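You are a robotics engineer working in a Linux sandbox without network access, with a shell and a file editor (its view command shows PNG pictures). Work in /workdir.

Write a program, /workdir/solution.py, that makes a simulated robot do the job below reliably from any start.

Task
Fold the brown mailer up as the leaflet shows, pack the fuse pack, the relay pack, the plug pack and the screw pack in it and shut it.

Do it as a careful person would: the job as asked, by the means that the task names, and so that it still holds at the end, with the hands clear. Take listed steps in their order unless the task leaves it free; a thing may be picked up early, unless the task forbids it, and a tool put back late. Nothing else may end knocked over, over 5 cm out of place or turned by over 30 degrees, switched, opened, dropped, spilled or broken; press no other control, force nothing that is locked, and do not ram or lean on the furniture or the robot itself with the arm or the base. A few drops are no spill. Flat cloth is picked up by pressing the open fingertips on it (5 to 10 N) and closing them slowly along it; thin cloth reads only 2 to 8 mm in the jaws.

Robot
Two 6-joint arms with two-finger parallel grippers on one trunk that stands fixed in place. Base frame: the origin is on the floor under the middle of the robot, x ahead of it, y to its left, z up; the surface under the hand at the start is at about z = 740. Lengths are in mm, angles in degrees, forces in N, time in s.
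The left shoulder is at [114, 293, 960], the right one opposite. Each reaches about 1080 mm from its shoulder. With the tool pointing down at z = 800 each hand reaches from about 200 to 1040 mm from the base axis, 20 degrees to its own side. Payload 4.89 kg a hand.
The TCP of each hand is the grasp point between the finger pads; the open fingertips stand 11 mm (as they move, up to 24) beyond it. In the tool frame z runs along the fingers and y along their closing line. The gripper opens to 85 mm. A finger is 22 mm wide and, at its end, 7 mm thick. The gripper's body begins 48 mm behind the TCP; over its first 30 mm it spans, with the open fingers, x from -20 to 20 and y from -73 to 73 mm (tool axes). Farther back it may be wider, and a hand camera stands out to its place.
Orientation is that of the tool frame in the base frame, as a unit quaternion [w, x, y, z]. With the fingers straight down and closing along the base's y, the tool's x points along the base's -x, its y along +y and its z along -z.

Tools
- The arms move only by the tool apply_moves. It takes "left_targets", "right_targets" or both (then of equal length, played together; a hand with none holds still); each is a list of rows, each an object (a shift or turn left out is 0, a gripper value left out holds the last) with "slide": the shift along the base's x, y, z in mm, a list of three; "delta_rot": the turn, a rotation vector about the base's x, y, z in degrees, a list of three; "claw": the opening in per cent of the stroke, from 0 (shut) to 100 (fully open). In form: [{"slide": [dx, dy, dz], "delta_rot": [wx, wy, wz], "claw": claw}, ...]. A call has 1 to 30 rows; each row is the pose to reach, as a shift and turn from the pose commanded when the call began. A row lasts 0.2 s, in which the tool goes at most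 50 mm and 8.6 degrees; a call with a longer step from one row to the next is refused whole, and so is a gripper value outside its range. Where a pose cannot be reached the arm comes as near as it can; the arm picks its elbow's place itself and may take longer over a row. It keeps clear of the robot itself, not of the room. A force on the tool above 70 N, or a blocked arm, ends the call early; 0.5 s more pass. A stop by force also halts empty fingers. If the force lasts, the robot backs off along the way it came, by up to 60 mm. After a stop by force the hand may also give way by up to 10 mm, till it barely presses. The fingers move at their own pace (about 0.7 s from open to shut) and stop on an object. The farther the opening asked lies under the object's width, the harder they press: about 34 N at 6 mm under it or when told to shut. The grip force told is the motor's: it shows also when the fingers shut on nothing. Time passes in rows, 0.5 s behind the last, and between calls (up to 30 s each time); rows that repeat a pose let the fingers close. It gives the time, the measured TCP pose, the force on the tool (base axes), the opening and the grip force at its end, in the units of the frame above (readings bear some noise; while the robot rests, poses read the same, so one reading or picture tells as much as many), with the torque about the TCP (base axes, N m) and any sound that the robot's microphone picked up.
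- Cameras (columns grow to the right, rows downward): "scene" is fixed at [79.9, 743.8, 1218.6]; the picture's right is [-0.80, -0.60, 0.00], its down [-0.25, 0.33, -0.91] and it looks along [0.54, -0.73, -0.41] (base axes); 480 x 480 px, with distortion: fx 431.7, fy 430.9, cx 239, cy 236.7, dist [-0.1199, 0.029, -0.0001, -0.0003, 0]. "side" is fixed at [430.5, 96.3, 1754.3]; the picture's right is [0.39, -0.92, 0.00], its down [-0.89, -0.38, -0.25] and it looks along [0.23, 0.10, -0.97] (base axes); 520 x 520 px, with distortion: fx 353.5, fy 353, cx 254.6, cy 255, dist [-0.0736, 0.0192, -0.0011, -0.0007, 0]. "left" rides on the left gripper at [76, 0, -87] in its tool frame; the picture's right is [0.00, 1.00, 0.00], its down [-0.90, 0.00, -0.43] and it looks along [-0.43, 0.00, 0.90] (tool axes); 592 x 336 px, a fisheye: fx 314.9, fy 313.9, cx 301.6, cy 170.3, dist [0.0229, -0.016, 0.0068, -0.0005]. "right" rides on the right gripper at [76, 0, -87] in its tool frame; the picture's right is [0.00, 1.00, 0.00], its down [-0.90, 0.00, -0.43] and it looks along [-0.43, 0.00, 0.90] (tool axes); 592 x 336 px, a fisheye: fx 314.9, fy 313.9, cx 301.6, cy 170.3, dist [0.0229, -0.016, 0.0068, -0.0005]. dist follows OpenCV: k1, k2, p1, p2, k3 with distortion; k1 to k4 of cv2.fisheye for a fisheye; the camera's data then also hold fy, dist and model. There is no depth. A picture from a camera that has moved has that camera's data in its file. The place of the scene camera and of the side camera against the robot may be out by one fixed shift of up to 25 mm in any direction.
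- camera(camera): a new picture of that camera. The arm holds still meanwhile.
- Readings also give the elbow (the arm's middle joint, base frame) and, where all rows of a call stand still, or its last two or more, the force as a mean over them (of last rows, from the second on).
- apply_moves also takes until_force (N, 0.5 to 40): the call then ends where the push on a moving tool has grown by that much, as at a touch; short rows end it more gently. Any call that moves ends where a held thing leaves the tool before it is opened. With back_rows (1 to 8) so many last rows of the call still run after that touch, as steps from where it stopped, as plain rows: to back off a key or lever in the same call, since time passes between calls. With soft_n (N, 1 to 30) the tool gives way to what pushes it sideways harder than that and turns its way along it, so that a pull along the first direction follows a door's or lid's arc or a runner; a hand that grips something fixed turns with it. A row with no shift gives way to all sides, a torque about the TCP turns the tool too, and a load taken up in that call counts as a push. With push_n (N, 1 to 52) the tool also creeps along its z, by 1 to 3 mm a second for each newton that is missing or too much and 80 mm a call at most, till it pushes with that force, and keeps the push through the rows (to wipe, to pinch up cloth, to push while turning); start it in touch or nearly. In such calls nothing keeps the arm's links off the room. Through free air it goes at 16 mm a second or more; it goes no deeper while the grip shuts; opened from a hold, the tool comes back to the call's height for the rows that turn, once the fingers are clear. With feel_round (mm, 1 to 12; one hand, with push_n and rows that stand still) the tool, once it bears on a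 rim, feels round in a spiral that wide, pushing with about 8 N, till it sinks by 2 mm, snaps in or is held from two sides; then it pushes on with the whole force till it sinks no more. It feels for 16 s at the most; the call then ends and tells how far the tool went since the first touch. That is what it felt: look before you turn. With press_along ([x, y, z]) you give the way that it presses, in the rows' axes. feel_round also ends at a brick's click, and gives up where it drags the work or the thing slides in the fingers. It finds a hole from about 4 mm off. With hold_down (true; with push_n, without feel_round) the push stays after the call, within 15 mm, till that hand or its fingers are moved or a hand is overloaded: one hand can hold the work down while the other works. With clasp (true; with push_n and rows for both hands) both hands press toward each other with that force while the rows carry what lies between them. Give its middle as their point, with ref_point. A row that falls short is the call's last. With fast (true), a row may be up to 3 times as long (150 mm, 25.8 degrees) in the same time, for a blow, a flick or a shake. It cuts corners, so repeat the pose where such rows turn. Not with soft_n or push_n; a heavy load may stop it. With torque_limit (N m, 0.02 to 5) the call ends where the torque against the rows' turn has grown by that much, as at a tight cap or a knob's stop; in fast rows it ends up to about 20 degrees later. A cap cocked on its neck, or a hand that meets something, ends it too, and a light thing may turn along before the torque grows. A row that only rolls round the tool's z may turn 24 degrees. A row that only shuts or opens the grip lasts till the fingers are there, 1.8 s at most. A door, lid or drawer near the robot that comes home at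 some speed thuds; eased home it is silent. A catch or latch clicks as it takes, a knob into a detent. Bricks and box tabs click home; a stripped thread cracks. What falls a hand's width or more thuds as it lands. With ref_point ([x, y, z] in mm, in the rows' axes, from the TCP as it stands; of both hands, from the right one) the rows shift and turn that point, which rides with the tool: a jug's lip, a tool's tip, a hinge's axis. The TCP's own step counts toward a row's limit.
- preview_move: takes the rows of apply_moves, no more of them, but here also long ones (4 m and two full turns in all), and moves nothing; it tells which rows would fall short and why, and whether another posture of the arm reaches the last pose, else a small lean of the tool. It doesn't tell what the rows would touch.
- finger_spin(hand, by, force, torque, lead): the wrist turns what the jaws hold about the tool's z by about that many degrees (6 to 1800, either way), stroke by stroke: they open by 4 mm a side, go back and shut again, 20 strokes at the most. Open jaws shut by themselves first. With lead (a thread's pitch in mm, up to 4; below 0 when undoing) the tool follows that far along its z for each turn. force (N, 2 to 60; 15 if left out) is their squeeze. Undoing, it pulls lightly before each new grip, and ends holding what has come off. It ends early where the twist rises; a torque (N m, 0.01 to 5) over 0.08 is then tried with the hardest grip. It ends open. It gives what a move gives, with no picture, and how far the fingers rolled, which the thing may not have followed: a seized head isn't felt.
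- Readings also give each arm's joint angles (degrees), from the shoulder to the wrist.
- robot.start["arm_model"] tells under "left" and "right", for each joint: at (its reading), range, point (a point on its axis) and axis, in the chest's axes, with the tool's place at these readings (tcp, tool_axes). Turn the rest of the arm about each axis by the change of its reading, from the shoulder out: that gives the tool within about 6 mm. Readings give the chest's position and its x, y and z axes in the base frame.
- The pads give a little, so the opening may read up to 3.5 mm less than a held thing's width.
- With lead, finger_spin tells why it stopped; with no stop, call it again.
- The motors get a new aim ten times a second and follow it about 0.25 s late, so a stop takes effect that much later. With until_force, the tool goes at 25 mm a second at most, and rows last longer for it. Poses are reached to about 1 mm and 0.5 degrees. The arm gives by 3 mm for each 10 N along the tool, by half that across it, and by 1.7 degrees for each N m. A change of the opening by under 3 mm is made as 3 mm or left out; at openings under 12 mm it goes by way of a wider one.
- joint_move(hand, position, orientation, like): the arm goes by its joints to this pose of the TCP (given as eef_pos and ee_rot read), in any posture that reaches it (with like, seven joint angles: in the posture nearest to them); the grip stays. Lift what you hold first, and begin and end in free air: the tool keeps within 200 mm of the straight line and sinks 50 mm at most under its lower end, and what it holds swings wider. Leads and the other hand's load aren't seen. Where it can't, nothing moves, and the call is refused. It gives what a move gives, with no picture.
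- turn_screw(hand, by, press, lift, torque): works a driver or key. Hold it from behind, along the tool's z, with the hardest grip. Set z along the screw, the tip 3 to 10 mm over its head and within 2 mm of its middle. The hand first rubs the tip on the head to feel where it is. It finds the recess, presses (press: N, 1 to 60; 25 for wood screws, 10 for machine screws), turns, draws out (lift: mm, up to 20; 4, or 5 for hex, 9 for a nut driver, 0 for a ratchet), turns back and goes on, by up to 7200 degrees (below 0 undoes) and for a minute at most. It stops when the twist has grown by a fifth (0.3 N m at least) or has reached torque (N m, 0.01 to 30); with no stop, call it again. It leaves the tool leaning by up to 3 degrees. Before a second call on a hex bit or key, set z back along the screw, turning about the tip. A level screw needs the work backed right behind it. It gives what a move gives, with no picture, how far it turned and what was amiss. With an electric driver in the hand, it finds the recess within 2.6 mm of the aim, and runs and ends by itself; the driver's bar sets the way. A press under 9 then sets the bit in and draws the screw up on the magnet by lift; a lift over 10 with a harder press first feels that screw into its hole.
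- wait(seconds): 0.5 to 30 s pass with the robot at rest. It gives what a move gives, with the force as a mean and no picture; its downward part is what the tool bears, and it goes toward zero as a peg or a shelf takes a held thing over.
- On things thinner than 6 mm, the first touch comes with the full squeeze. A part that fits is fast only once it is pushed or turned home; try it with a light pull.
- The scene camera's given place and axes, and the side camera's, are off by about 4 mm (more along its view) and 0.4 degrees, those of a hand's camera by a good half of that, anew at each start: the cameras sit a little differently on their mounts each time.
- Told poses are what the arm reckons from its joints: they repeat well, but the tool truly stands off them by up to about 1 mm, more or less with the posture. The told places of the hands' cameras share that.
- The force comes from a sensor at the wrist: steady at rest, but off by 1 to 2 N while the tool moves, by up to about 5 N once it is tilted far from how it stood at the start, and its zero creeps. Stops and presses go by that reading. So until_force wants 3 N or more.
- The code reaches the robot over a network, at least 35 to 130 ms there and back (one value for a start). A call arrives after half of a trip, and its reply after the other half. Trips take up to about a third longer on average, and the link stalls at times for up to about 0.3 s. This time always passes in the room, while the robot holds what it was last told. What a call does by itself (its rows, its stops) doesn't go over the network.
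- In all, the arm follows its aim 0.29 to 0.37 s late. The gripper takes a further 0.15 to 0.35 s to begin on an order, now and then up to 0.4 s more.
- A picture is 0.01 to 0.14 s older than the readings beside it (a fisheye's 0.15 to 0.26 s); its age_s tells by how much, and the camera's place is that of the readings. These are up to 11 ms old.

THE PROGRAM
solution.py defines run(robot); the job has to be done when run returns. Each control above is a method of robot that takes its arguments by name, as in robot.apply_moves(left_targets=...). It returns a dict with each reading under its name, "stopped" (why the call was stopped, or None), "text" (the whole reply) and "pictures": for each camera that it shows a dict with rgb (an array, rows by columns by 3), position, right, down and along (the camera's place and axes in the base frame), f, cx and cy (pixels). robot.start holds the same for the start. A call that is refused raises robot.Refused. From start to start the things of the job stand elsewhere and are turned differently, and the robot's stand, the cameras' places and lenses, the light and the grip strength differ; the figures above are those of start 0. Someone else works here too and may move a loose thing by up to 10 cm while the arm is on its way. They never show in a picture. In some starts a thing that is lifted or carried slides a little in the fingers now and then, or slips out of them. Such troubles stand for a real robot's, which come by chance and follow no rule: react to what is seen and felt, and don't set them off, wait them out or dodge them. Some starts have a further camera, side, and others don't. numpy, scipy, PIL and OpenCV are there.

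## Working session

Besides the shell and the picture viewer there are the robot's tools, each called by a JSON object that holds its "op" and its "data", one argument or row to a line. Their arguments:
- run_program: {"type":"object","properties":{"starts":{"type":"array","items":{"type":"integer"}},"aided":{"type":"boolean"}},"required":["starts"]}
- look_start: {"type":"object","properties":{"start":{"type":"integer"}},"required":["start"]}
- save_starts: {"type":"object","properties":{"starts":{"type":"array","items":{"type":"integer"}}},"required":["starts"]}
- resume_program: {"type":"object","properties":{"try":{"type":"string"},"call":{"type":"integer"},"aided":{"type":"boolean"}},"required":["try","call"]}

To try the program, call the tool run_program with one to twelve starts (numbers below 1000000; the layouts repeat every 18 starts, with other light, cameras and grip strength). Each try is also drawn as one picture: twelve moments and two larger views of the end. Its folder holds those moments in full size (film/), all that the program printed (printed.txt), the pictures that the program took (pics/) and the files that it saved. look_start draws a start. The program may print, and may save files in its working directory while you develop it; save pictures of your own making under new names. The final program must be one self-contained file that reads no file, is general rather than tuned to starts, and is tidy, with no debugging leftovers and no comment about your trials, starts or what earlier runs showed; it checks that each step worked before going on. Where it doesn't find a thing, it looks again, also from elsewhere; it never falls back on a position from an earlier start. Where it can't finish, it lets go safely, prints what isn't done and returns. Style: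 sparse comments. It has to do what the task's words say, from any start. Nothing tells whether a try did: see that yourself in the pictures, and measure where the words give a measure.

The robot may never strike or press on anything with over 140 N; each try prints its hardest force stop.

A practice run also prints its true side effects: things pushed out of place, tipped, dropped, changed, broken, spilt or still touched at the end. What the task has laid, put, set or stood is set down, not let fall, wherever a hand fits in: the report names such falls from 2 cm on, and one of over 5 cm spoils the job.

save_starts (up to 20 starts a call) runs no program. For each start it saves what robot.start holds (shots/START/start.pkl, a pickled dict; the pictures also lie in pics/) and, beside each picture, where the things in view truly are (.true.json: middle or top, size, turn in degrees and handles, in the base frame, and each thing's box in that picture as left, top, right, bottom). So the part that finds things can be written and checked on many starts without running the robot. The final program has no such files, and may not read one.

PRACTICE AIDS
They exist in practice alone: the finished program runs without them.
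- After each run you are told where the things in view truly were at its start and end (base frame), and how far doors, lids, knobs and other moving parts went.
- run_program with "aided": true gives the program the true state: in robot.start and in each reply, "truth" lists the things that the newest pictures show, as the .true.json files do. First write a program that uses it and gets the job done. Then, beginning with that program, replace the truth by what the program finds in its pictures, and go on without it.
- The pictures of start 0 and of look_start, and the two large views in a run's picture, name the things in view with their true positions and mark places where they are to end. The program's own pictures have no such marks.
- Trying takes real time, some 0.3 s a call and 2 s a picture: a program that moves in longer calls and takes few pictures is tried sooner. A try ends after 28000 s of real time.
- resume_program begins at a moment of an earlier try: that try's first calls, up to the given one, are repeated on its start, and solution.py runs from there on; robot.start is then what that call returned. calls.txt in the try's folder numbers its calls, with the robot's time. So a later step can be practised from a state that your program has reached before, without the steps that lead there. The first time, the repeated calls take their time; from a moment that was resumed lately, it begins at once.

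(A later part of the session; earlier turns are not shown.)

View /workdir/runs/061_start55/film.png

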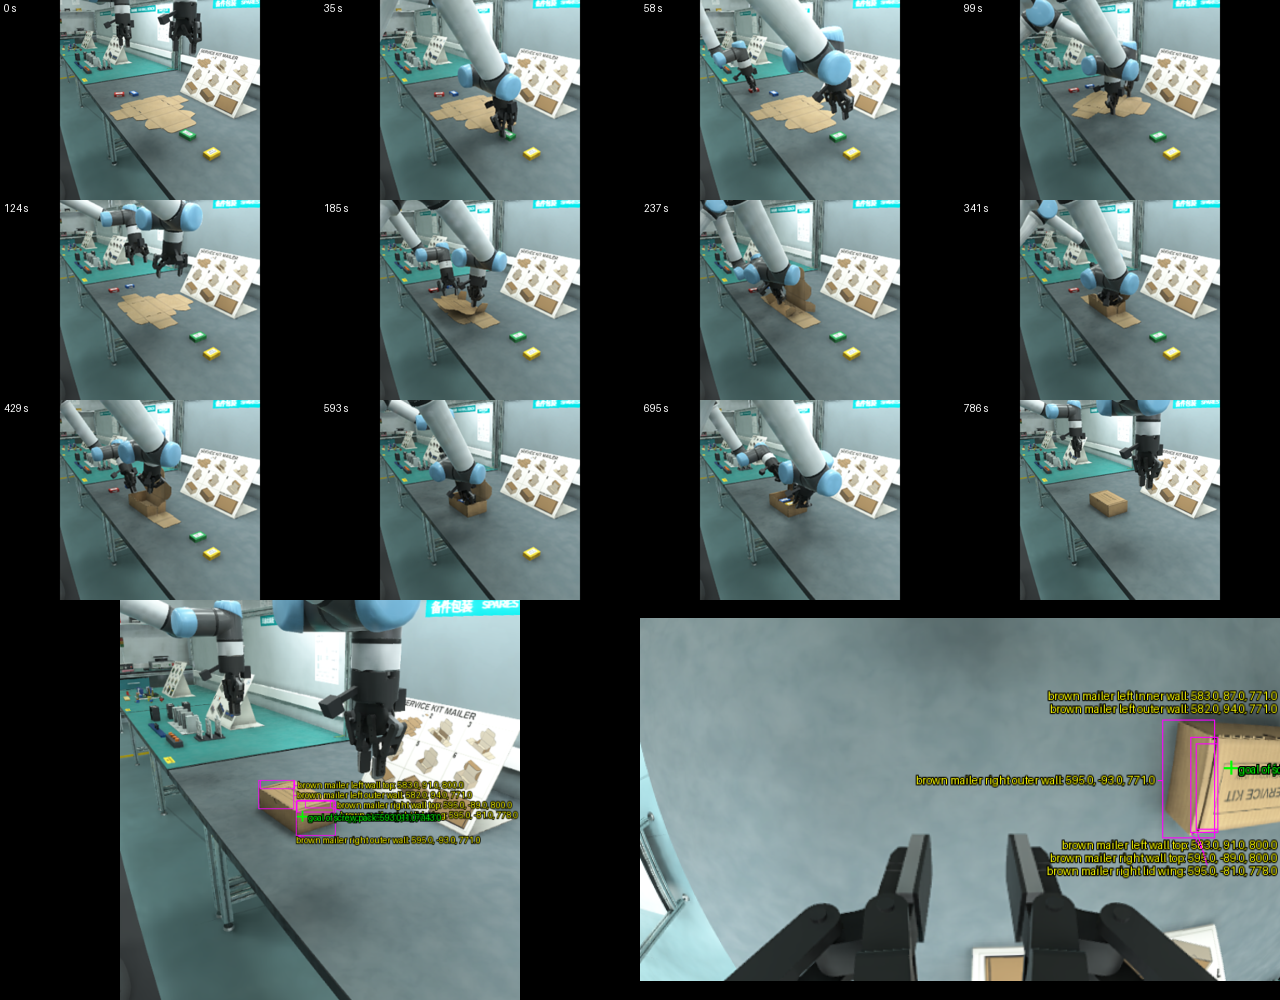

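```bash
cd /workdir; cp solution.py dev/solution_061.py; ls runs/061_start55 runs/061_start55/film; grep -n -i "limit\|stopped" runs/061_start55/calls.txt | head -20 | cut -c1-220
```

```text
runs/061_start55:
calls.txt
film
film.png
pics
printed.txt
solution.py

runs/061_start55/film:
00_0s.png
01_35s.png
02_58s.png
03_99s.png
04_124s.png
05_185s.png
06_237s.png
07_341s.png
08_429s.png
09_593s.png
10_695s.png
11_786s.png
```

```bash
cd /workdir; head -5 runs/061_start55/calls.txt | cut -c1-250; awk '{print length}' runs/061_start55/calls.txt | sort -n | tail -1; grep -v "apply_moves\|camera\|wait" runs/061_start55/calls.txt | head; cut -d' ' -f4- runs/061_start55/calls.txt | sort | uniq -c | sort -rn | head -20 | cut -c1-200
```

```text
1 1.5 s apply_moves
2 2.6 s wait
3 2.6 s camera
4 2.7 s camera
5 5.4 s apply_moves
23
    292 apply_moves
     68 camera
     60 wait
```

{"op": "run_program", "data": {
  "starts": [60,61,62,63,64,65,66,67,68,69,70,71]
}}

```text
start 60: the program ran to its end; ended at 813 s after 426 calls; force stops 0; side effects: none; picture: runs/062_start60/film.png
truly, at the start (base frame, mm): brown mailer middle [784.0, -13.0, 741.0], turned 58.0 degrees; fuse pack middle [624.0, 381.0, 748.0], turned 34.0 degrees; brown mailer inside top [780.0, -11.0, 743.0], turned 58.0 degrees; relay pack middle [823.0, 240.0, 748.0], turned 78.0 degrees; plug pack middle [652.0, -387.0, 748.0], turned -59.0 degrees; screw pack middle [713.0, -273.0, 748.0], turned 105.0 degrees; brown mailer left inner wall middle [685.0, -173.0, 741.0], turned to 0.0 degrees (shut 90.0, open 0.0); brown mailer left wall top middle [702.0, -146.0, 741.0], turned to 0.0 degrees (shut 90.0, open 0.0); brown mailer left outer wall middle [719.0, -118.0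, 741.0], turned to -0.0 degrees (shut 90.0, open 0.0); brown mailer left back ear middle [654.0, -67.0, 741.0], turned to 0.0 degrees (shut 90.0, open 0.0); brown mailer left lid wing middle [588.0, -14.0, 741.0], turned to 0.0 degrees (shut 90.0, open 0.0); brown mailer left front ear middle [794.0, -153.0, 741.0], turned to -0.0 degrees (shut 90.0, open 0.0); brown mailer tuck flap middle [576.0, 115.0, 741.0], turned to -0.0 degrees (shut 90.0, open 0.0); brown mailer right lid wing middle [696.0, 162.0, 741.0], turned to 0.0 degrees (shut 90.0, open 0.0); brown mailer lid middle [643.0, 74.0, 741.0], turned to -0.0 degrees (shut 90.0, open 0.0); brown mailer back wall middle [712.0, 31.0, 741.0], turned to -0.0 degrees (shut 90.0, open 0.0)
truly, at the end (base frame, mm): brown mailer middle [612.0, -14.0, 741.0], turned -87.0 degrees; fuse pack middle [611.0, 15.0, 751.0], turned 2.0 degrees; brown mailer inside top [616.0, -14.0, 743.0], turned -87.0 degrees; relay pack middle [612.0, 15.0, 768.0], turned 3.0 degrees; plug pack middle [614.0, -43.0, 751.0], turned 3.0 degrees; screw pack middle [615.0, -43.0, 768.0], turned -177.0 degrees; brown mailer right wall top middle [616.0, -104.0, 800.0], turned to 93.3 degrees (shut 90.0, open 0.0); brown mailer right front ear middle [586.0, -106.0, 770.0], turned to 89.5 degrees (shut 90.0, open 0.0); brown mailer right outer wall middle [616.0, -108.0, 771.0], turned to 89.5 degrees (shut 90.0, open 0.0); brown mailer right lid wing middle [616.0, -96.0, 778.0], turned to 89.7 degrees (shut 90.0, open 0.0); brown mailer left wall top middle [608.0, 76.0, 800.0], turned to 92.9 degrees (shut 90.0, open 0.0); brown mailer right inner wall middle [616.0, -100.0, 771.0], turned to 86.0 degrees (shut 90.0, open 0.0); brown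 mailer right back ear middle [646.0, -103.0, 769.0], turned to 89.5 degrees (shut 90.0, open 0.0); brown mailer left outer wall middle [608.0, 79.0, 771.0], turned to 89.5 degrees (shut 90.0, open 0.0); brown mailer left front ear middle [577.0, 74.0, 770.0], turned to 89.5 degrees (shut 90.0, open 0.0); brown mailer left lid wing middle [608.0, 68.0, 778.0], turned to 89.5 degrees (shut 90.0, open 0.0)
truly, parts that move: brown mailer left inner wall turns from 90 (shut) to 0 (open) degrees: 0 at the start, -0.1 to 110.6 on the way, 86.4 at the end; brown mailer left wall top turns from 90 (shut) to 0 (open) degrees: 0 at the start, -0.8 to 99.1 on the way, 92.9 at the end; brown mailer left outer wall turns from 90 (shut) to 0 (open) degrees: -0 at the start, -0 to 90.4 on the way, 89.5 at the end; brown mailer left back ear turns from 90 (shut) to 0 (open) degrees: 0 at the start, -77.1 to 145 on the way, 89.5 at the end; brown mailer left lid wing turns from 90 (shut) to 0 (open) degrees: 0 at the start, 0 to 151.8 on the way, 89.5 at the end; brown mailer left front ear turns from 90 (shut) to 0 (open) degrees: -0 at the start, -72.8 to 142.3 on the way, 89.5 at the end; brown mailer tuck flap turns from 90 (shut) to 0 (open) degrees: -0 at the start, -0.1 to 120.4 on the way, 90 at the end; brown mailer right lid wing turns from 90 (shut) to 0 (open) degrees: 0 at the start, 0 to 152.2 on the way, 89.7 at the end
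The mailer is folded, packed and shut.

start 61: the program ran to its end; ended at 777 s after 379 calls; force stops 0; side effects: none; picture: runs/062_start61/film.png
truly, at the start (base frame, mm): brown mailer middle [672.0, -105.0, 741.0], turned -101.0 degrees; fuse pack middle [725.0, 246.0, 748.0], turned 56.0 degrees; brown mailer inside top [676.0, -106.0, 743.0], turned -101.0 degrees; relay pack middle [617.0, 217.0, 748.0], turned -22.0 degrees; plug pack middle [683.0, -497.0, 748.0], turned -88.0 degrees; screw pack middle [924.0, -302.0, 748.0], turned -106.0 degrees; brown mailer right inner wall middle [635.0, -289.0, 741.0], turned to 0.0 degrees (shut 90.0, open 0.0); brown mailer right wall top middle [641.0, -258.0, 741.0], turned to 0.0 degrees (shut 90.0, open 0.0); brown mailer right outer wall middle [648.0, -226.0, 741.0], turned to -0.0 degrees (shut 90.0, open 0.0); brown mailer left front ear middle [614.0, 23.0, 741.0], turned to -0.0 degrees (shut 90.0, open 0.0); brown mailer right back ear middle [730.0, -233.0, 741.0], turned to 0.0 degrees (shut 90.0, open 0.0); brown mailer right front ear middle [569.0, -200.0, 741.0], turned to -0.0 degrees (shut 90.0, open 0.0); brown mailer left inner wall middle [709.0, 79.0, 741.0], turned to 0.0 degrees (shut 90.0, open 0.0); brown mailer left wall top middle [703.0, 48.0, 741.0], turned to 0.0 degrees (shut 90.0, open 0.0); brown mailer left outer wall middle [696.0, 16.0, 741.0], turned to -0.0 degrees (shut 90.0, open 0.0); brown mailer right lid wing middle [814.0, -239.0, 741.0], turned to 0.0 degrees (shut 90.0, open 0.0)
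truly, at the end (base frame, mm): brown mailer middle [622.0, -2.0, 741.0], turned -86.0 degrees; fuse pack middle [621.0, 26.0, 751.0], turned 4.0 degrees; brown mailer inside top [626.0, -2.0, 743.0], turned -86.0 degrees; relay pack middle [621.0, 26.0, 768.0], turned 3.0 degrees; plug pack middle [623.0, -31.0, 751.0], turned 4.0 degrees; screw pack middle [626.0, -30.0, 768.0], turned -176.0 degrees; brown mailer right wall top middle [628.0, -92.0, 800.0], turned to 93.0 degrees (shut 90.0, open 0.0); brown mailer left wall top middle [617.0, 88.0, 800.0], turned to 93.6 degrees (shut 90.0, open 0.0); brown mailer right front ear middle [598.0, -94.0, 770.0], turned to 89.5 degrees (shut 90.0, open 0.0); brown mailer right outer wall middle [628.0, -96.0, 771.0], turned to 89.5 degrees (shut 90.0, open 0.0); brown mailer left outer wall middle [616.0, 91.0, 771.0], turned to 89.5 degrees (shut 90.0, open 0.0); brown mailer left front ear middle [586.0, 86.0, 770.0], turned to 89.5 degrees (shut 90.0, open 0.0); brown mailer right lid wing middle [628.0, -85.0, 778.0], turned to 88.8 degrees (shut 90.0, open 0.0); brown mailer left lid wing middle [617.0, 80.0, 778.0], turned to 89.0 degrees (shut 90.0, open 0.0); brown mailer right inner wall middle [628.0, -89.0, 771.0], turned to 86.3 degrees (shut 90.0, open 0.0); brown mailer left inner wall middle [617.0, 84.0, 771.0], turned to 85.7 degrees (shut 90.0, open 0.0)
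truly, parts that move: brown mailer right inner wall turns from 90 (shut) to 0 (open) degrees: 0 at the start, 0 to 110.5 on the way, 86.3 at the end; brown mailer right wall top turns from 90 (shut) to 0 (open) degrees: 0 at the start, 0 to 99.3 on the way, 93 at the end; brown mailer right outer wall turns from 90 (shut) to 0 (open) degrees: -0 at the start, -0 to 90.4 on the way, 89.5 at the end; brown mailer left front ear turns from 90 (shut) to 0 (open) degrees: -0 at the start, -74.9 to 145.2 on the way, 89.5 at the end; brown mailer right back ear turns from 90 (shut) to 0 (open) degrees: 0 at the start, -76.4 to 143.9 on the way, 89.5 at the end; brown mailer right front ear turns from 90 (shut) to 0 (open) degrees: -0 at the start, -74.9 to 142.6 on the way, 89.5 at the end; brown mailer left inner wall turns from 90 (shut) to 0 (open) degrees: 0 at the start, 0 to 101.4 on the way, 85.7 at the end; brown mailer left wall top turns from 90 (shut) to 0 (open) degrees: 0 at the start, -0.8 to 99.4 on the way, 93.6 at the end
The mailer is folded, packed and shut.

start 62: the program ran to its end; ended at 764 s after 395 calls; force stops 0; side effects: none; picture: runs/062_start62/film.png
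truly, at the start (base frame, mm): brown mailer middle [721.0, -82.0, 741.0], turned -112.0 degrees; fuse pack middle [921.0, 130.0, 748.0], turned 10.0 degrees; brown mailer inside top [725.0, -83.0, 743.0], turned -112.0 degrees; relay pack middle [594.0, 290.0, 748.0], turned 127.0 degrees; plug pack middle [743.0, -307.0, 748.0], turned 120.0 degrees; screw pack middle [684.0, -434.0, 748.0], turned 5.0 degrees; brown mailer right inner wall middle [652.0, -257.0, 741.0], turned to 0.0 degrees (shut 90.0, open 0.0); brown mailer right wall top middle [664.0, -227.0, 741.0], turned to 0.0 degrees (shut 90.0, open 0.0); brown mailer right front ear middle [603.0, -157.0, 741.0], turned to -0.0 degrees (shut 90.0, open 0.0); brown mailer right outer wall middle [676.0, -196.0, 741.0], turned to -0.0 degrees (shut 90.0, open 0.0); brown mailer right back ear middle [756.0, -218.0, 741.0], turned to 0.0 degrees (shut 90.0, open 0.0); brown mailer front wall middle [644.0, -51.0, 741.0], turned to 0.0 degrees (shut 90.0, open 0.0); brown mailer right lid wing middle [837.0, -239.0, 741.0], turned to 0.0 degrees (shut 90.0, open 0.0); brown mailer left front ear middle [687.0, 54.0, 741.0], turned to -0.0 degrees (shut 90.0, open 0.0); brown mailer back wall middle [799.0, -112.0, 741.0], turned to -0.0 degrees (shut 90.0, open 0.0); brown mailer left inner wall middle [791.0, 93.0, 741.0], turned to 0.0 degrees (shut 90.0, open 0.0)
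truly, at the end (base frame, mm): brown mailer middle [623.0, 1.0, 741.0], turned -87.0 degrees; fuse pack middle [621.0, 30.0, 751.0], turned 4.0 degrees; brown mailer inside top [627.0, 2.0, 743.0], turned -87.0 degrees; relay pack middle [622.0, 29.0, 768.0], turned -177.0 degrees; plug pack middle [625.0, -27.0, 751.0], turned -177.0 degrees; screw pack middle [625.0, -27.0, 768.0], turned 3.0 degrees; brown mailer left wall top middle [617.0, 91.0, 800.0], turned to 93.8 degrees (shut 90.0, open 0.0); brown mailer right wall top middle [628.0, -89.0, 800.0], turned to 93.3 degrees (shut 90.0, open 0.0); brown mailer left outer wall middle [617.0, 95.0, 771.0], turned to 89.5 degrees (shut 90.0, open 0.0); brown mailer right front ear middle [598.0, -91.0, 770.0], turned to 89.5 degrees (shut 90.0, open 0.0); brown mailer left front ear middle [587.0, 89.0, 770.0], turned to 89.5 degrees (shut 90.0, open 0.0); brown mailer right outer wall middle [628.0, -92.0, 771.0], turned to 89.5 degrees (shut 90.0, open 0.0); brown mailer left lid wing middle [618.0, 83.0, 778.0], turned to 90.1 degrees (shut 90.0, open 0.0); brown mailer left inner wall middle [618.0, 88.0, 771.0], turned to 85.5 degrees (shut 90.0, open 0.0); brown mailer right lid wing middle [628.0, -81.0, 778.0], turned to 89.7 degrees (shut 90.0, open 0.0); brown mailer right inner wall middle [628.0, -85.0, 771.0], turned to 86.0 degrees (shut 90.0, open 0.0)
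truly, parts that move: brown mailer right inner wall turns from 90 (shut) to 0 (open) degrees: 0 at the start, 0 to 110.1 on the way, 86 at the end; brown mailer right wall top turns from 90 (shut) to 0 (open) degrees: 0 at the start, 0 to 99 on the way, 93.3 at the end; brown mailer right front ear turns from 90 (shut) to 0 (open) degrees: -0 at the start, -74.2 to 142.1 on the way, 89.5 at the end; brown mailer right outer wall turns from 90 (shut) to 0 (open) degrees: -0 at the start, -0 to 90.4 on the way, 89.5 at the end; brown mailer right back ear turns from 90 (shut) to 0 (open) degrees: 0 at the start, -76 to 141.9 on the way, 89.5 at the end; brown mailer front wall turns from 90 (shut) to 0 (open) degrees: 0 at the start, 0 to 159.7 on the way, 89.2 at the end; brown mailer right lid wing turns from 90 (shut) to 0 (open) degrees: 0 at the start, 0 to 152 on the way, 89.7 at the end; brown mailer left front ear turns from 90 (shut) to 0 (open) degrees: -0 at the start, -74.2 to 144 on the way, 89.5 at the end
The mailer is folded, packed and shut.

start 63: the program ran to its end; ended at 791 s after 395 calls; force stops 0; side effects: none; picture: runs/062_start63/film.png
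truly, at the start (base frame, mm): brown mailer middle [563.0, 103.0, 741.0], turned -113.0 degrees; fuse pack middle [601.0, 422.0, 748.0], turned 176.0 degrees; brown mailer inside top [566.0, 102.0, 743.0], turned -113.0 degrees; relay pack middle [730.0, 314.0, 748.0], turned 90.0 degrees; plug pack middle [602.0, -226.0, 748.0], turned -131.0 degrees; screw pack middle [627.0, -142.0, 748.0], turned 125.0 degrees; brown mailer left inner wall middle [635.0, 277.0, 741.0], turned to 0.0 degrees (shut 90.0, open 0.0); brown mailer right inner wall middle [490.0, -70.0, 741.0], turned to 0.0 degrees (shut 90.0, open 0.0); brown mailer left wall top middle [623.0, 247.0, 741.0], turned to 0.0 degrees (shut 90.0, open 0.0); brown mailer right lid wing middle [676.0, -56.0, 741.0], turned to 0.0 degrees (shut 90.0, open 0.0); brown mailer right back ear middle [595.0, -33.0, 741.0], turned to 0.0 degrees (shut 90.0, open 0.0); brown mailer right wall top middle [503.0, -40.0, 741.0], turned to 0.0 degrees (shut 90.0, open 0.0); brown mailer left front ear middle [531.0, 240.0, 741.0], turned to -0.0 degrees (shut 90.0, open 0.0); brown mailer left outer wall middle [610.0, 217.0, 741.0], turned to -0.0 degrees (shut 90.0, open 0.0); brown mailer right outer wall middle [515.0, -10.0, 741.0], turned to -0.0 degrees (shut 90.0, open 0.0); brown mailer left back ear middle [682.0, 177.0, 741.0], turned to 0.0 degrees (shut 90.0, open 0.0)
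truly, at the end (base frame, mm): brown mailer middle [590.0, 4.0, 741.0], turned -87.0 degrees; fuse pack middle [589.0, 34.0, 751.0], turned -177.0 degrees; brown mailer inside top [594.0, 4.0, 743.0], turned -87.0 degrees; relay pack middle [590.0, 33.0, 768.0], turned -177.0 degrees; plug pack middle [591.0, -25.0, 751.0], turned -177.0 degrees; screw pack middle [592.0, -25.0, 768.0], turned -177.0 degrees; brown mailer left wall top middle [585.0, 94.0, 800.0], turned to 93.6 degrees (shut 90.0, open 0.0); brown mailer right wall top middle [594.0, -86.0, 800.0], turned to 93.1 degrees (shut 90.0, open 0.0); brown mailer left outer wall middle [585.0, 97.0, 771.0], turned to 89.5 degrees (shut 90.0, open 0.0); brown mailer left front ear middle [555.0, 92.0, 770.0], turned to 89.5 degrees (shut 90.0, open 0.0); brown mailer left lid wing middle [586.0, 85.0, 778.0], turned to 90.8 degrees (shut 90.0, open 0.0); brown mailer left inner wall middle [585.0, 90.0, 771.0], turned to 85.7 degrees (shut 90.0, open 0.0); brown mailer left back ear middle [615.0, 95.0, 769.0], turned to 89.5 degrees (shut 90.0, open 0.0); brown mailer right outer wall middle [594.0, -90.0, 771.0], turned to 89.5 degrees (shut 90.0, open 0.0); brown mailer right front ear middle [563.0, -88.0, 770.0], turned to 89.5 degrees (shut 90.0, open 0.0); brown mailer right lid wing middle [594.0, -78.0, 778.0], turned to 90.4 degrees (shut 90.0, open 0.0)
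truly, parts that move: brown mailer left inner wall turns from 90 (shut) to 0 (open) degrees: 0 at the start, -0.1 to 110.7 on the way, 85.7 at the end; brown mailer right inner wall turns from 90 (shut) to 0 (open) degrees: 0 at the start, 0 to 110.6 on the way, 86.2 at the end; brown mailer left wall top turns from 90 (shut) to 0 (open) degrees: 0 at the start, -0.8 to 99.3 on the way, 93.6 at the end; brown mailer right lid wing turns from 90 (shut) to 0 (open) degrees: 0 at the start, 0 to 153.2 on the way, 90.4 at the end; brown mailer right back ear turns from 90 (shut) to 0 (open) degrees: 0 at the start, -75.2 to 144.3 on the way, 89.5 at the end; brown mailer right wall top turns from 90 (shut) to 0 (open) degrees: 0 at the start, 0 to 99.3 on the way, 93.1 at the end; brown mailer left front ear turns from 90 (shut) to 0 (open) degrees: -0 at the start, -71.6 to 143.3 on the way, 89.5 at the end; brown mailer left outer wall turns from 90 (shut) to 0 (open) degrees: -0 at the start, -0 to 90.5 on the way, 89.5 at the end
The mailer is folded, packed and shut.

start 64: the program ran to its end; ended at 800 s after 416 calls; force stops 0; side effects: none; picture: runs/062_start64/film.png
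truly, at the start (base frame, mm): brown mailer middle [602.0, 111.0, 741.0], turned -55.0 degrees; fuse pack middle [535.0, 393.0, 748.0], turned 96.0 degrees; brown mailer inside top [606.0, 113.0, 743.0], turned -55.0 degrees; relay pack middle [716.0, 461.0, 748.0], turned -135.0 degrees; plug pack middle [553.0, -189.0, 748.0], turned -100.0 degrees; screw pack middle [690.0, -242.0, 748.0], turned -61.0 degrees; brown mailer left inner wall middle [494.0, 265.0, 741.0], turned to 0.0 degrees (shut 90.0, open 0.0); brown mailer left back ear middle [604.0, 251.0, 741.0], turned to 0.0 degrees (shut 90.0, open 0.0); brown mailer left wall top middle [513.0, 239.0, 741.0], turned to 0.0 degrees (shut 90.0, open 0.0); brown mailer right front ear middle [600.0, -29.0, 741.0], turned to -0.0 degrees (shut 90.0, open 0.0); brown mailer left outer wall middle [532.0, 212.0, 741.0], turned to -0.0 degrees (shut 90.0, open 0.0); brown mailer left lid wing middle [679.0, 291.0, 741.0], turned to 0.0 degrees (shut 90.0, open 0.0); brown mailer right wall top middle [692.0, -16.0, 741.0], turned to 0.0 degrees (shut 90.0, open 0.0); brown mailer front wall middle [534.0, 63.0, 741.0], turned to 0.0 degrees (shut 90.0, open 0.0); brown mailer right outer wall middle [673.0, 10.0, 741.0], turned to -0.0 degrees (shut 90.0, open 0.0); brown mailer right inner wall middle [710.0, -43.0, 741.0], turned to 0.0 degrees (shut 90.0, open 0.0)
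truly, at the end (base frame, mm): brown mailer middle [564.0, -12.0, 741.0], turned -88.0 degrees; fuse pack middle [563.0, 17.0, 751.0], turned -178.0 degrees; relay pack middle [563.0, 16.0, 768.0], turned -177.0 degrees; plug pack middle [566.0, -40.0, 751.0], turned -178.0 degrees; screw pack middle [566.0, -41.0, 768.0], turned 2.0 degrees; brown mailer right wall top middle [567.0, -102.0, 801.0], turned to 84.5 degrees (shut 90.0, open 0.0); brown mailer right outer wall middle [568.0, -106.0, 771.0], turned to 89.6 degrees (shut 90.0, open 0.0); brown mailer left wall top middle [560.0, 78.0, 800.0], turned to 93.5 degrees (shut 90.0, open 0.0); brown mailer right lid wing middle [568.0, -94.0, 777.0], turned to 89.1 degrees (shut 90.0, open 0.0); brown mailer right inner wall middle [567.0, -98.0, 772.0], turned to 94.8 degrees (shut 90.0, open 0.0); brown mailer right back ear middle [597.0, -101.0, 769.0], turned to 89.5 degrees (shut 90.0, open 0.0); brown mailer left outer wall middle [560.0, 81.0, 771.0], turned to 89.5 degrees (shut 90.0, open 0.0); brown mailer left back ear middle [589.0, 79.0, 769.0], turned to 89.5 degrees (shut 90.0, open 0.0); brown mailer left lid wing middle [561.0, 70.0, 778.0], turned to 89.2 degrees (shut 90.0, open 0.0); brown mailer left inner wall middle [560.0, 74.0, 771.0], turned to 85.8 degrees (shut 90.0, open 0.0); brown mailer left front ear middle [529.0, 77.0, 770.0], turned to 89.5 degrees (shut 90.0, open 0.0)
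truly, parts that move: brown mailer left inner wall turns from 90 (shut) to 0 (open) degrees: 0 at the start, 0 to 109.3 on the way, 85.8 at the end; brown mailer left back ear turns from 90 (shut) to 0 (open) degrees: 0 at the start, -76.2 to 143.1 on the way, 89.5 at the end; brown mailer left wall top turns from 90 (shut) to 0 (open) degrees: 0 at the start, -0.8 to 99.2 on the way, 93.5 at the end; brown mailer right front ear turns from 90 (shut) to 0 (open) degrees: -0 at the start, -72.6 to 142.8 on the way, 89.5 at the end; brown mailer left outer wall turns from 90 (shut) to 0 (open) degrees: -0 at the start, -0.1 to 90.4 on the way, 89.5 at the end; brown mailer left lid wing turns from 90 (shut) to 0 (open) degrees: 0 at the start, 0 to 151.8 on the way, 89.2 at the end; brown mailer right wall top turns from 90 (shut) to 0 (open) degrees: 0 at the start, 0 to 99.2 on the way, 84.5 at the end; brown mailer front wall turns from 90 (shut) to 0 (open) degrees: 0 at the start, 0 to 159.2 on the way, 89.2 at the end
The mailer is folded, packed and shut.

start 65: the program ran to its end; ended at 777 s after 399 calls; force stops 1, the hardest at 70 N; side effects: none; picture: runs/062_start65/film.png
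truly, at the start (base frame, mm): brown mailer middle [496.0, -71.0, 741.0], turned -98.0 degrees; fuse pack middle [501.0, 215.0, 748.0], turned 23.0 degrees; brown mailer inside top [500.0, -72.0, 743.0], turned -98.0 degrees; relay pack middle [730.0, 155.0, 748.0], turned -130.0 degrees; plug pack middle [553.0, -350.0, 748.0], turned 0.0 degrees; screw pack middle [736.0, -233.0, 748.0], turned -122.0 degrees; brown mailer left inner wall middle [523.0, 115.0, 741.0], turned to 0.0 degrees (shut 90.0, open 0.0); brown mailer left wall top middle [518.0, 83.0, 741.0], turned to 0.0 degrees (shut 90.0, open 0.0); brown mailer left outer wall middle [514.0, 50.0, 741.0], turned to -0.0 degrees (shut 90.0, open 0.0); brown mailer left back ear middle [594.0, 29.0, 741.0], turned to 0.0 degrees (shut 90.0, open 0.0); brown mailer left front ear middle [431.0, 53.0, 741.0], turned to -0.0 degrees (shut 90.0, open 0.0); brown mailer left lid wing middle [675.0, 7.0, 741.0], turned to 0.0 degrees (shut 90.0, open 0.0); brown mailer back wall middle [579.0, -83.0, 741.0], turned to -0.0 degrees (shut 90.0, open 0.0); brown mailer front wall middle [414.0, -59.0, 741.0], turned to 0.0 degrees (shut 90.0, open 0.0); brown mailer right lid wing middle [646.0, -198.0, 741.0], turned to 0.0 degrees (shut 90.0, open 0.0); brown mailer lid middle [660.0, -95.0, 741.0], turned to -0.0 degrees (shut 90.0, open 0.0)
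truly, at the end (base frame, mm): brown mailer middle [609.0, -10.0, 741.0], turned -86.0 degrees; fuse pack middle [608.0, 19.0, 751.0], turned 3.0 degrees; brown mailer inside top [613.0, -9.0, 743.0], turned -86.0 degrees; relay pack middle [608.0, 18.0, 768.0], turned -176.0 degrees; plug pack middle [612.0, -38.0, 751.0], turned 4.0 degrees; screw pack middle [612.0, -38.0, 768.0], turned -176.0 degrees; brown mailer right wall top middle [615.0, -100.0, 801.0], turned to 90.3 degrees (shut 90.0, open 0.0); brown mailer left wall top middle [604.0, 80.0, 800.0], turned to 93.8 degrees (shut 90.0, open 0.0); brown mailer right front ear middle [584.0, -101.0, 770.0], turned to 89.5 degrees (shut 90.0, open 0.0); brown mailer right outer wall middle [615.0, -103.0, 771.0], turned to 89.5 degrees (shut 90.0, open 0.0); brown mailer right lid wing middle [615.0, -91.0, 778.0], turned to 90.1 degrees (shut 90.0, open 0.0); brown mailer right inner wall middle [615.0, -96.0, 771.0], turned to 89.0 degrees (shut 90.0, open 0.0); brown mailer right back ear middle [645.0, -98.0, 769.0], turned to 89.5 degrees (shut 90.0, open 0.0); brown mailer left outer wall middle [603.0, 84.0, 771.0], turned to 89.5 degrees (shut 90.0, open 0.0); brown mailer left front ear middle [573.0, 78.0, 770.0], turned to 89.5 degrees (shut 90.0, open 0.0); brown mailer left lid wing middle [604.0, 72.0, 778.0], turned to 90.0 degrees (shut 90.0, open 0.0)
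truly, parts that move: brown mailer left inner wall turns from 90 (shut) to 0 (open) degrees: 0 at the start, 0 to 109.5 on the way, 85.5 at the end; brown mailer left wall top turns from 90 (shut) to 0 (open) degrees: 0 at the start, -0.8 to 99.3 on the way, 93.8 at the end; brown mailer left outer wall turns from 90 (shut) to 0 (open) degrees: -0 at the start, -0 to 90.4 on the way, 89.5 at the end; brown mailer left back ear turns from 90 (shut) to 0 (open) degrees: 0 at the start, -76.2 to 143.8 on the way, 89.5 at the end; brown mailer left front ear turns from 90 (shut) to 0 (open) degrees: -0 at the start, -72.4 to 145.1 on the way, 89.5 at the end; brown mailer left lid wing turns from 90 (shut) to 0 (open) degrees: 0 at the start, 0 to 152.8 on the way, 90 at the end; brown mailer back wall turns from 90 (shut) to 0 (open) degrees: -0 at the start, -0 to 161.8 on the way, 91.1 at the end; brown mailer front wall turns from 90 (shut) to 0 (open) degrees: 0 at the start, 0 to 159.1 on the way, 89.2 at the end
The mailer is folded, packed and shut.

start 66: the program ran to its end; ended at 806 s after 433 calls; force stops 1, the hardest at 70 N; side effects: none; picture: runs/062_start66/film.png
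truly, at the start (base frame, mm): brown mailer middle [821.0, -45.0, 741.0], turned 108.0 degrees; fuse pack middle [706.0, 236.0, 748.0], turned -27.0 degrees; brown mailer inside top [818.0, -46.0, 743.0], turned 108.0 degrees; relay pack middle [685.0, 317.0, 748.0], turned -168.0 degrees; plug pack middle [874.0, -356.0, 748.0], turned 54.0 degrees; screw pack middle [683.0, -304.0, 748.0], turned -148.0 degrees; brown mailer tuck flap middle [590.0, -120.0, 741.0], turned to -0.0 degrees (shut 90.0, open 0.0); brown mailer right lid wing middle [632.0, 2.0, 741.0], turned to 0.0 degrees (shut 90.0, open 0.0); brown mailer left lid wing middle [696.0, -195.0, 741.0], turned to 0.0 degrees (shut 90.0, open 0.0); brown mailer right back ear middle [708.0, 38.0, 741.0], turned to 0.0 degrees (shut 90.0, open 0.0); brown mailer right inner wall middle [763.0, 134.0, 741.0], turned to 0.0 degrees (shut 90.0, open 0.0); brown mailer lid middle [664.0, -96.0, 741.0], turned to -0.0 degrees (shut 90.0, open 0.0); brown mailer right wall top middle [773.0, 104.0, 741.0], turned to 0.0 degrees (shut 90.0, open 0.0); brown mailer right outer wall middle [783.0, 72.0, 741.0], turned to -0.0 degrees (shut 90.0, open 0.0); brown mailer left back ear middle [779.0, -178.0, 741.0], turned to 0.0 degrees (shut 90.0, open 0.0); brown mailer back wall middle [742.0, -71.0, 741.0], turned to -0.0 degrees (shut 90.0, open 0.0)
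truly, at the end (base frame, mm): brown mailer middle [623.0, 5.0, 741.0], turned -87.0 degrees; fuse pack middle [623.0, 34.0, 751.0], turned 3.0 degrees; brown mailer inside top [627.0, 5.0, 743.0], turned -87.0 degrees; relay pack middle [623.0, 34.0, 768.0], turned -177.0 degrees; plug pack middle [626.0, -24.0, 751.0], turned 3.0 degrees; screw pack middle [625.0, -24.0, 768.0], turned -177.0 degrees; brown mailer left wall top middle [619.0, 95.0, 800.0], turned to 93.0 degrees (shut 90.0, open 0.0); brown mailer right wall top middle [628.0, -85.0, 800.0], turned to 93.3 degrees (shut 90.0, open 0.0); brown mailer left outer wall middle [619.0, 98.0, 771.0], turned to 89.5 degrees (shut 90.0, open 0.0); brown mailer left front ear middle [588.0, 93.0, 770.0], turned to 89.5 degrees (shut 90.0, open 0.0); brown mailer left lid wing middle [620.0, 87.0, 778.0], turned to 90.1 degrees (shut 90.0, open 0.0); brown mailer left inner wall middle [619.0, 91.0, 771.0], turned to 86.3 degrees (shut 90.0, open 0.0); brown mailer right front ear middle [597.0, -87.0, 770.0], turned to 89.5 degrees (shut 90.0, open 0.0); brown mailer right outer wall middle [628.0, -88.0, 771.0], turned to 89.5 degrees (shut 90.0, open 0.0); brown mailer left back ear middle [649.0, 96.0, 769.0], turned to 89.5 degrees (shut 90.0, open 0.0); brown mailer right lid wing middle [628.0, -77.0, 778.0], turned to 90.4 degrees (shut 90.0, open 0.0)
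truly, parts that move: brown mailer tuck flap turns from 90 (shut) to 0 (open) degrees: -0 at the start, -0 to 121.6 on the way, 89.9 at the end; brown mailer right lid wing turns from 90 (shut) to 0 (open) degrees: 0 at the start, 0 to 153.1 on the way, 90.4 at the end; brown mailer left lid wing turns from 90 (shut) to 0 (open) degrees: 0 at the start, 0 to 152.9 on the way, 90.1 at the end; brown mailer right back ear turns from 90 (shut) to 0 (open) degrees: 0 at the start, -75.7 to 142.9 on the way, 89.5 at the end; brown mailer right inner wall turns from 90 (shut) to 0 (open) degrees: 0 at the start, 0 to 107.3 on the way, 86 at the end; brown mailer lid turns from 90 (shut) to 0 (open) degrees: -0 at the start, -2.4 to 89.8 on the way, 89.7 at the end; brown mailer right wall top turns from 90 (shut) to 0 (open) degrees: 0 at the start, 0 to 99 on the way, 93.3 at the end; brown mailer right outer wall turns from 90 (shut) to 0 (open) degrees: -0 at the start, -0 to 90.4 on the way, 89.5 at the end
The mailer is folded, packed and shut.

start 67: the program ran to its end; ended at 733 s after 382 calls; force stops 0; side effects: none; picture: runs/062_start67/film.png
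truly, at the start (base frame, mm): brown mailer middle [734.0, -22.0, 741.0], turned -99.0 degrees; fuse pack middle [741.0, 449.0, 748.0], turned 168.0 degrees; brown mailer inside top [737.0, -23.0, 743.0], turned -99.0 degrees; relay pack middle [629.0, 275.0, 748.0], turned 103.0 degrees; plug pack middle [644.0, -278.0, 748.0], turned 118.0 degrees; screw pack middle [981.0, -196.0, 748.0], turned -16.0 degrees; brown mailer left inner wall middle [762.0, 164.0, 741.0], turned to 0.0 degrees (shut 90.0, open 0.0); brown mailer left wall top middle [757.0, 132.0, 741.0], turned to 0.0 degrees (shut 90.0, open 0.0); brown mailer right front ear middle [635.0, -122.0, 741.0], turned to -0.0 degrees (shut 90.0, open 0.0); brown mailer left front ear middle [670.0, 103.0, 741.0], turned to -0.0 degrees (shut 90.0, open 0.0); brown mailer left outer wall middle [752.0, 99.0, 741.0], turned to -0.0 degrees (shut 90.0, open 0.0); brown mailer right inner wall middle [705.0, -208.0, 741.0], turned to 0.0 degrees (shut 90.0, open 0.0); brown mailer right wall top middle [710.0, -176.0, 741.0], turned to 0.0 degrees (shut 90.0, open 0.0); brown mailer right outer wall middle [715.0, -144.0, 741.0], turned to -0.0 degrees (shut 90.0, open 0.0); brown mailer left back ear middle [832.0, 78.0, 741.0], turned to 0.0 degrees (shut 90.0, open 0.0); brown mailer front wall middle [651.0, -10.0, 741.0], turned to 0.0 degrees (shut 90.0, open 0.0)
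truly, at the end (base frame, mm): brown mailer middle [646.0, -6.0, 741.0], turned -86.0 degrees; fuse pack middle [644.0, 23.0, 751.0], turned -176.0 degrees; brown mailer inside top [650.0, -6.0, 743.0], turned -86.0 degrees; relay pack middle [644.0, 23.0, 768.0], turned -176.0 degrees; plug pack middle [649.0, -35.0, 751.0], turned -176.0 degrees; screw pack middle [651.0, -34.0, 768.0], turned 4.0 degrees; brown mailer right wall top middle [653.0, -96.0, 800.0], turned to 92.9 degrees (shut 90.0, open 0.0); brown mailer left wall top middle [640.0, 84.0, 800.0], turned to 93.3 degrees (shut 90.0, open 0.0); brown mailer right front ear middle [622.0, -98.0, 770.0], turned to 89.5 degrees (shut 90.0, open 0.0); brown mailer right outer wall middle [653.0, -99.0, 771.0], turned to 89.5 degrees (shut 90.0, open 0.0); brown mailer left front ear middle [609.0, 82.0, 770.0], turned to 89.5 degrees (shut 90.0, open 0.0); brown mailer right lid wing middle [653.0, -88.0, 777.0], turned to 88.9 degrees (shut 90.0, open 0.0); brown mailer left outer wall middle [640.0, 87.0, 771.0], turned to 89.5 degrees (shut 90.0, open 0.0); brown mailer right inner wall middle [653.0, -92.0, 771.0], turned to 86.4 degrees (shut 90.0, open 0.0); brown mailer left lid wing middle [641.0, 76.0, 777.0], turned to 90.1 degrees (shut 90.0, open 0.0); brown mailer left inner wall middle [640.0, 80.0, 771.0], turned to 86.0 degrees (shut 90.0, open 0.0)
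truly, parts that move: brown mailer left inner wall turns from 90 (shut) to 0 (open) degrees: 0 at the start, -0.1 to 108.4 on the way, 86 at the end; brown mailer left wall top turns from 90 (shut) to 0 (open) degrees: 0 at the start, -0.9 to 99 on the way, 93.3 at the end; brown mailer right front ear turns from 90 (shut) to 0 (open) degrees: -0 at the start, -72.9 to 145.2 on the way, 89.5 at the end; brown mailer left front ear turns from 90 (shut) to 0 (open) degrees: -0 at the start, -72.9 to 142.4 on the way, 89.5 at the end; brown mailer left outer wall turns from 90 (shut) to 0 (open) degrees: -0 at the start, -0 to 90.5 on the way, 89.5 at the end; brown mailer right inner wall turns from 90 (shut) to 0 (open) degrees: 0 at the start, 0 to 110.2 on the way, 86.4 at the end; brown mailer right wall top turns from 90 (shut) to 0 (open) degrees: 0 at the start, 0 to 99.4 on the way, 92.9 at the end; brown mailer right outer wall turns from 90 (shut) to 0 (open) degrees: -0 at the start, -0 to 90.4 on the way, 89.5 at the end
The mailer is folded, packed and shut.

start 68: the program ran to its end; ended at 760 s after 399 calls; force stops 0; side effects: none; picture: runs/062_start68/film.png
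truly, at the start (base frame, mm): brown mailer middle [595.0, -6.0, 741.0], turned -69.0 degrees; fuse pack middle [473.0, 277.0, 748.0], turned 43.0 degrees; brown mailer inside top [598.0, -4.0, 743.0], turned -69.0 degrees; relay pack middle [524.0, 370.0, 748.0], turned 46.0 degrees; plug pack middle [467.0, -149.0, 748.0], turned -80.0 degrees; screw pack middle [638.0, -314.0, 748.0], turned -15.0 degrees; brown mailer right inner wall middle [661.0, -182.0, 741.0], turned to 0.0 degrees (shut 90.0, open 0.0); brown mailer right wall top middle [650.0, -151.0, 741.0], turned to 0.0 degrees (shut 90.0, open 0.0); brown mailer right outer wall middle [638.0, -121.0, 741.0], turned to -0.0 degrees (shut 90.0, open 0.0); brown mailer right front ear middle [558.0, -141.0, 741.0], turned to -0.0 degrees (shut 90.0, open 0.0); brown mailer left inner wall middle [528.0, 170.0, 741.0], turned to 0.0 degrees (shut 90.0, open 0.0); brown mailer right back ear middle [712.0, -83.0, 741.0], turned to 0.0 degrees (shut 90.0, open 0.0); brown mailer left wall top middle [540.0, 140.0, 741.0], turned to 0.0 degrees (shut 90.0, open 0.0); brown mailer left back ear middle [631.0, 130.0, 741.0], turned to 0.0 degrees (shut 90.0, open 0.0); brown mailer left lid wing middle [713.0, 150.0, 741.0], turned to 0.0 degrees (shut 90.0, open 0.0); brown mailer left outer wall middle [551.0, 109.0, 741.0], turned to -0.0 degrees (shut 90.0, open 0.0)
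truly, at the end (base frame, mm): brown mailer middle [551.0, -16.0, 741.0], turned -87.0 degrees; fuse pack middle [550.0, 13.0, 751.0], turned 3.0 degrees; brown mailer inside top [555.0, -16.0, 743.0], turned -87.0 degrees; relay pack middle [550.0, 13.0, 768.0], turned 3.0 degrees; plug pack middle [553.0, -44.0, 751.0], turned 3.0 degrees; screw pack middle [554.0, -44.0, 768.0], turned 3.0 degrees; brown mailer right wall top middle [556.0, -106.0, 800.0], turned to 93.6 degrees (shut 90.0, open 0.0); brown mailer right outer wall middle [556.0, -109.0, 771.0], turned to 89.5 degrees (shut 90.0, open 0.0); brown mailer right lid wing middle [556.0, -98.0, 778.0], turned to 90.4 degrees (shut 90.0, open 0.0); brown mailer right front ear middle [525.0, -107.0, 770.0], turned to 89.5 degrees (shut 90.0, open 0.0); brown mailer right inner wall middle [556.0, -102.0, 771.0], turned to 85.7 degrees (shut 90.0, open 0.0); brown mailer right back ear middle [585.0, -104.0, 769.0], turned to 89.5 degrees (shut 90.0, open 0.0); brown mailer left wall top middle [546.0, 74.0, 800.0], turned to 93.2 degrees (shut 90.0, open 0.0); brown mailer left outer wall middle [546.0, 78.0, 771.0], turned to 89.5 degrees (shut 90.0, open 0.0); brown mailer left back ear middle [576.0, 76.0, 769.0], turned to 89.5 degrees (shut 90.0, open 0.0); brown mailer left lid wing middle [547.0, 66.0, 778.0], turned to 89.5 degrees (shut 90.0, open 0.0)
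truly, parts that move: brown mailer right inner wall turns from 90 (shut) to 0 (open) degrees: 0 at the start, 0 to 109.6 on the way, 85.7 at the end; brown mailer right wall top turns from 90 (shut) to 0 (open) degrees: 0 at the start, 0 to 99.3 on the way, 93.6 at the end; brown mailer right outer wall turns from 90 (shut) to 0 (open) degrees: -0 at the start, -0 to 90.6 on the way, 89.5 at the end; brown mailer right front ear turns from 90 (shut) to 0 (open) degrees: -0 at the start, -72 to 144.8 on the way, 89.5 at the end; brown mailer left inner wall turns from 90 (shut) to 0 (open) degrees: 0 at the start, 0 to 105.8 on the way, 86.1 at the end; brown mailer right back ear turns from 90 (shut) to 0 (open) degrees: 0 at the start, -75.3 to 143.6 on the way, 89.5 at the end; brown mailer left wall top turns from 90 (shut) to 0 (open) degrees: 0 at the start, -0.8 to 99.2 on the way, 93.2 at the end; brown mailer left back ear turns from 90 (shut) to 0 (open) degrees: 0 at the start, -75.3 to 146.4 on the way, 89.5 at the end
The mailer is folded, packed and shut.

start 69: the program ran to its end; ended at 730 s after 392 calls; force stops 0; side effects: none; picture: runs/062_start69/film.png
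truly, at the start (base frame, mm): brown mailer middle [582.0, -37.0, 741.0], turned -95.0 degrees; fuse pack middle [725.0, 245.0, 748.0], turned -85.0 degrees; brown mailer inside top [586.0, -38.0, 743.0], turned -95.0 degrees; relay pack middle [742.0, 168.0, 748.0], turned -168.0 degrees; plug pack middle [636.0, -408.0, 748.0], turned -126.0 degrees; screw pack middle [736.0, -233.0, 748.0], turned -72.0 degrees; brown mailer left inner wall middle [598.0, 150.0, 741.0], turned to 0.0 degrees (shut 90.0, open 0.0); brown mailer left wall top middle [595.0, 118.0, 741.0], turned to 0.0 degrees (shut 90.0, open 0.0); brown mailer left outer wall middle [592.0, 85.0, 741.0], turned to -0.0 degrees (shut 90.0, open 0.0); brown mailer left front ear middle [510.0, 82.0, 741.0], turned to -0.0 degrees (shut 90.0, open 0.0); brown mailer left back ear middle [673.0, 69.0, 741.0], turned to 0.0 degrees (shut 90.0, open 0.0); brown mailer right inner wall middle [567.0, -225.0, 741.0], turned to 0.0 degrees (shut 90.0, open 0.0); brown mailer right wall top middle [570.0, -193.0, 741.0], turned to 0.0 degrees (shut 90.0, open 0.0); brown mailer right back ear middle [655.0, -157.0, 741.0], turned to 0.0 degrees (shut 90.0, open 0.0); brown mailer right outer wall middle [572.0, -160.0, 741.0], turned to -0.0 degrees (shut 90.0, open 0.0); brown mailer left lid wing middle [756.0, 52.0, 741.0], turned to 0.0 degrees (shut 90.0, open 0.0)
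truly, at the end (base frame, mm): brown mailer middle [619.0, -8.0, 741.0], turned -84.0 degrees; fuse pack middle [617.0, 20.0, 751.0], turned 6.0 degrees; brown mailer inside top [623.0, -8.0, 743.0], turned -84.0 degrees; relay pack middle [617.0, 20.0, 768.0], turned -174.0 degrees; plug pack middle [623.0, -35.0, 751.0], turned -174.0 degrees; screw pack middle [622.0, -36.0, 768.0], turned 6.0 degrees; brown mailer right wall top middle [628.0, -98.0, 801.0], turned to 86.7 degrees (shut 90.0, open 0.0); brown mailer left wall top middle [610.0, 81.0, 800.0], turned to 93.4 degrees (shut 90.0, open 0.0); brown mailer right front ear middle [597.0, -101.0, 770.0], turned to 89.5 degrees (shut 90.0, open 0.0); brown mailer right outer wall middle [628.0, -101.0, 771.0], turned to 89.5 degrees (shut 90.0, open 0.0); brown mailer right lid wing middle [628.0, -90.0, 777.0], turned to 89.1 degrees (shut 90.0, open 0.0); brown mailer right inner wall middle [628.0, -94.0, 772.0], turned to 92.6 degrees (shut 90.0, open 0.0); brown mailer left outer wall middle [610.0, 85.0, 771.0], turned to 89.5 degrees (shut 90.0, open 0.0); brown mailer left front ear middle [580.0, 78.0, 770.0], turned to 89.5 degrees (shut 90.0, open 0.0); brown mailer right back ear middle [657.0, -95.0, 769.0], turned to 89.5 degrees (shut 90.0, open 0.0); brown mailer left lid wing middle [611.0, 74.0, 777.0], turned to 89.0 degrees (shut 90.0, open 0.0)
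truly, parts that move: brown mailer left inner wall turns from 90 (shut) to 0 (open) degrees: 0 at the start, 0 to 99 on the way, 85.9 at the end; brown mailer left wall top turns from 90 (shut) to 0 (open) degrees: 0 at the start, -0.8 to 99.1 on the way, 93.4 at the end; brown mailer left outer wall turns from 90 (shut) to 0 (open) degrees: -0 at the start, -0.1 to 90.5 on the way, 89.5 at the end; brown mailer left front ear turns from 90 (shut) to 0 (open) degrees: -0 at the start, -73.3 to 144.4 on the way, 89.5 at the end; brown mailer left back ear turns from 90 (shut) to 0 (open) degrees: 0 at the start, -76.2 to 143.8 on the way, 89.5 at the end; brown mailer right inner wall turns from 90 (shut) to 0 (open) degrees: 0 at the start, 0 to 107.4 on the way, 92.6 at the end; brown mailer right wall top turns from 90 (shut) to 0 (open) degrees: 0 at the start, 0 to 98.5 on the way, 86.7 at the end; brown mailer right back ear turns from 90 (shut) to 0 (open) degrees: 0 at the start, -76.2 to 141.8 on the way, 89.5 at the end
The mailer is folded, packed and shut.

start 70: the program ran to its end; ended at 752 s after 395 calls; force stops 0; side effects: none; picture: runs/062_start70/film.png
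truly, at the start (base frame, mm): brown mailer middle [812.0, -57.0, 741.0], turned 74.0 degrees; fuse pack middle [550.0, 203.0, 748.0], turned 59.0 degrees; brown mailer inside top [808.0, -55.0, 743.0], turned 74.0 degrees; relay pack middle [824.0, 231.0, 748.0], turned 13.0 degrees; plug pack middle [594.0, -241.0, 748.0], turned 154.0 degrees; screw pack middle [628.0, -437.0, 748.0], turned -165.0 degrees; brown mailer right lid wing middle [681.0, 89.0, 741.0], turned to 0.0 degrees (shut 90.0, open 0.0); brown mailer left inner wall middle [760.0, -237.0, 741.0], turned to 0.0 degrees (shut 90.0, open 0.0); brown mailer right back ear middle [765.0, 75.0, 741.0], turned to 0.0 degrees (shut 90.0, open 0.0); brown mailer left wall top middle [769.0, -206.0, 741.0], turned to 0.0 degrees (shut 90.0, open 0.0); brown mailer left back ear middle [701.0, -143.0, 741.0], turned to 0.0 degrees (shut 90.0, open 0.0); brown mailer left lid wing middle [624.0, -110.0, 741.0], turned to 0.0 degrees (shut 90.0, open 0.0); brown mailer left outer wall middle [778.0, -175.0, 741.0], turned to -0.0 degrees (shut 90.0, open 0.0); brown mailer right inner wall middle [864.0, 124.0, 741.0], turned to 0.0 degrees (shut 90.0, open 0.0); brown mailer right wall top middle [855.0, 93.0, 741.0], turned to 0.0 degrees (shut 90.0, open 0.0); brown mailer tuck flap middle [578.0, 11.0, 741.0], turned to -0.0 degrees (shut 90.0, open 0.0)
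truly, at the end (base frame, mm): brown mailer middle [622.0, -15.0, 741.0], turned -86.0 degrees; fuse pack middle [620.0, 14.0, 751.0], turned 4.0 degrees; brown mailer inside top [626.0, -14.0, 743.0], turned -86.0 degrees; relay pack middle [620.0, 14.0, 768.0], turned 4.0 degrees; plug pack middle [623.0, -43.0, 751.0], turned -176.0 degrees; screw pack middle [624.0, -42.0, 768.0], turned -176.0 degrees; brown mailer right wall top middle [628.0, -105.0, 800.0], turned to 93.7 degrees (shut 90.0, open 0.0); brown mailer right front ear middle [597.0, -107.0, 770.0], turned to 89.5 degrees (shut 90.0, open 0.0); brown mailer right outer wall middle [628.0, -108.0, 771.0], turned to 89.5 degrees (shut 90.0, open 0.0); brown mailer left wall top middle [615.0, 75.0, 800.0], turned to 93.7 degrees (shut 90.0, open 0.0); brown mailer right lid wing middle [628.0, -96.0, 777.0], turned to 90.2 degrees (shut 90.0, open 0.0); brown mailer right inner wall middle [628.0, -101.0, 771.0], turned to 85.5 degrees (shut 90.0, open 0.0); brown mailer right back ear middle [657.0, -102.0, 769.0], turned to 89.5 degrees (shut 90.0, open 0.0); brown mailer left outer wall middle [615.0, 79.0, 771.0], turned to 89.5 degrees (shut 90.0, open 0.0); brown mailer left front ear middle [585.0, 73.0, 770.0], turned to 89.5 degrees (shut 90.0, open 0.0); brown mailer left lid wing middle [617.0, 67.0, 777.0], turned to 90.2 degrees (shut 90.0, open 0.0)
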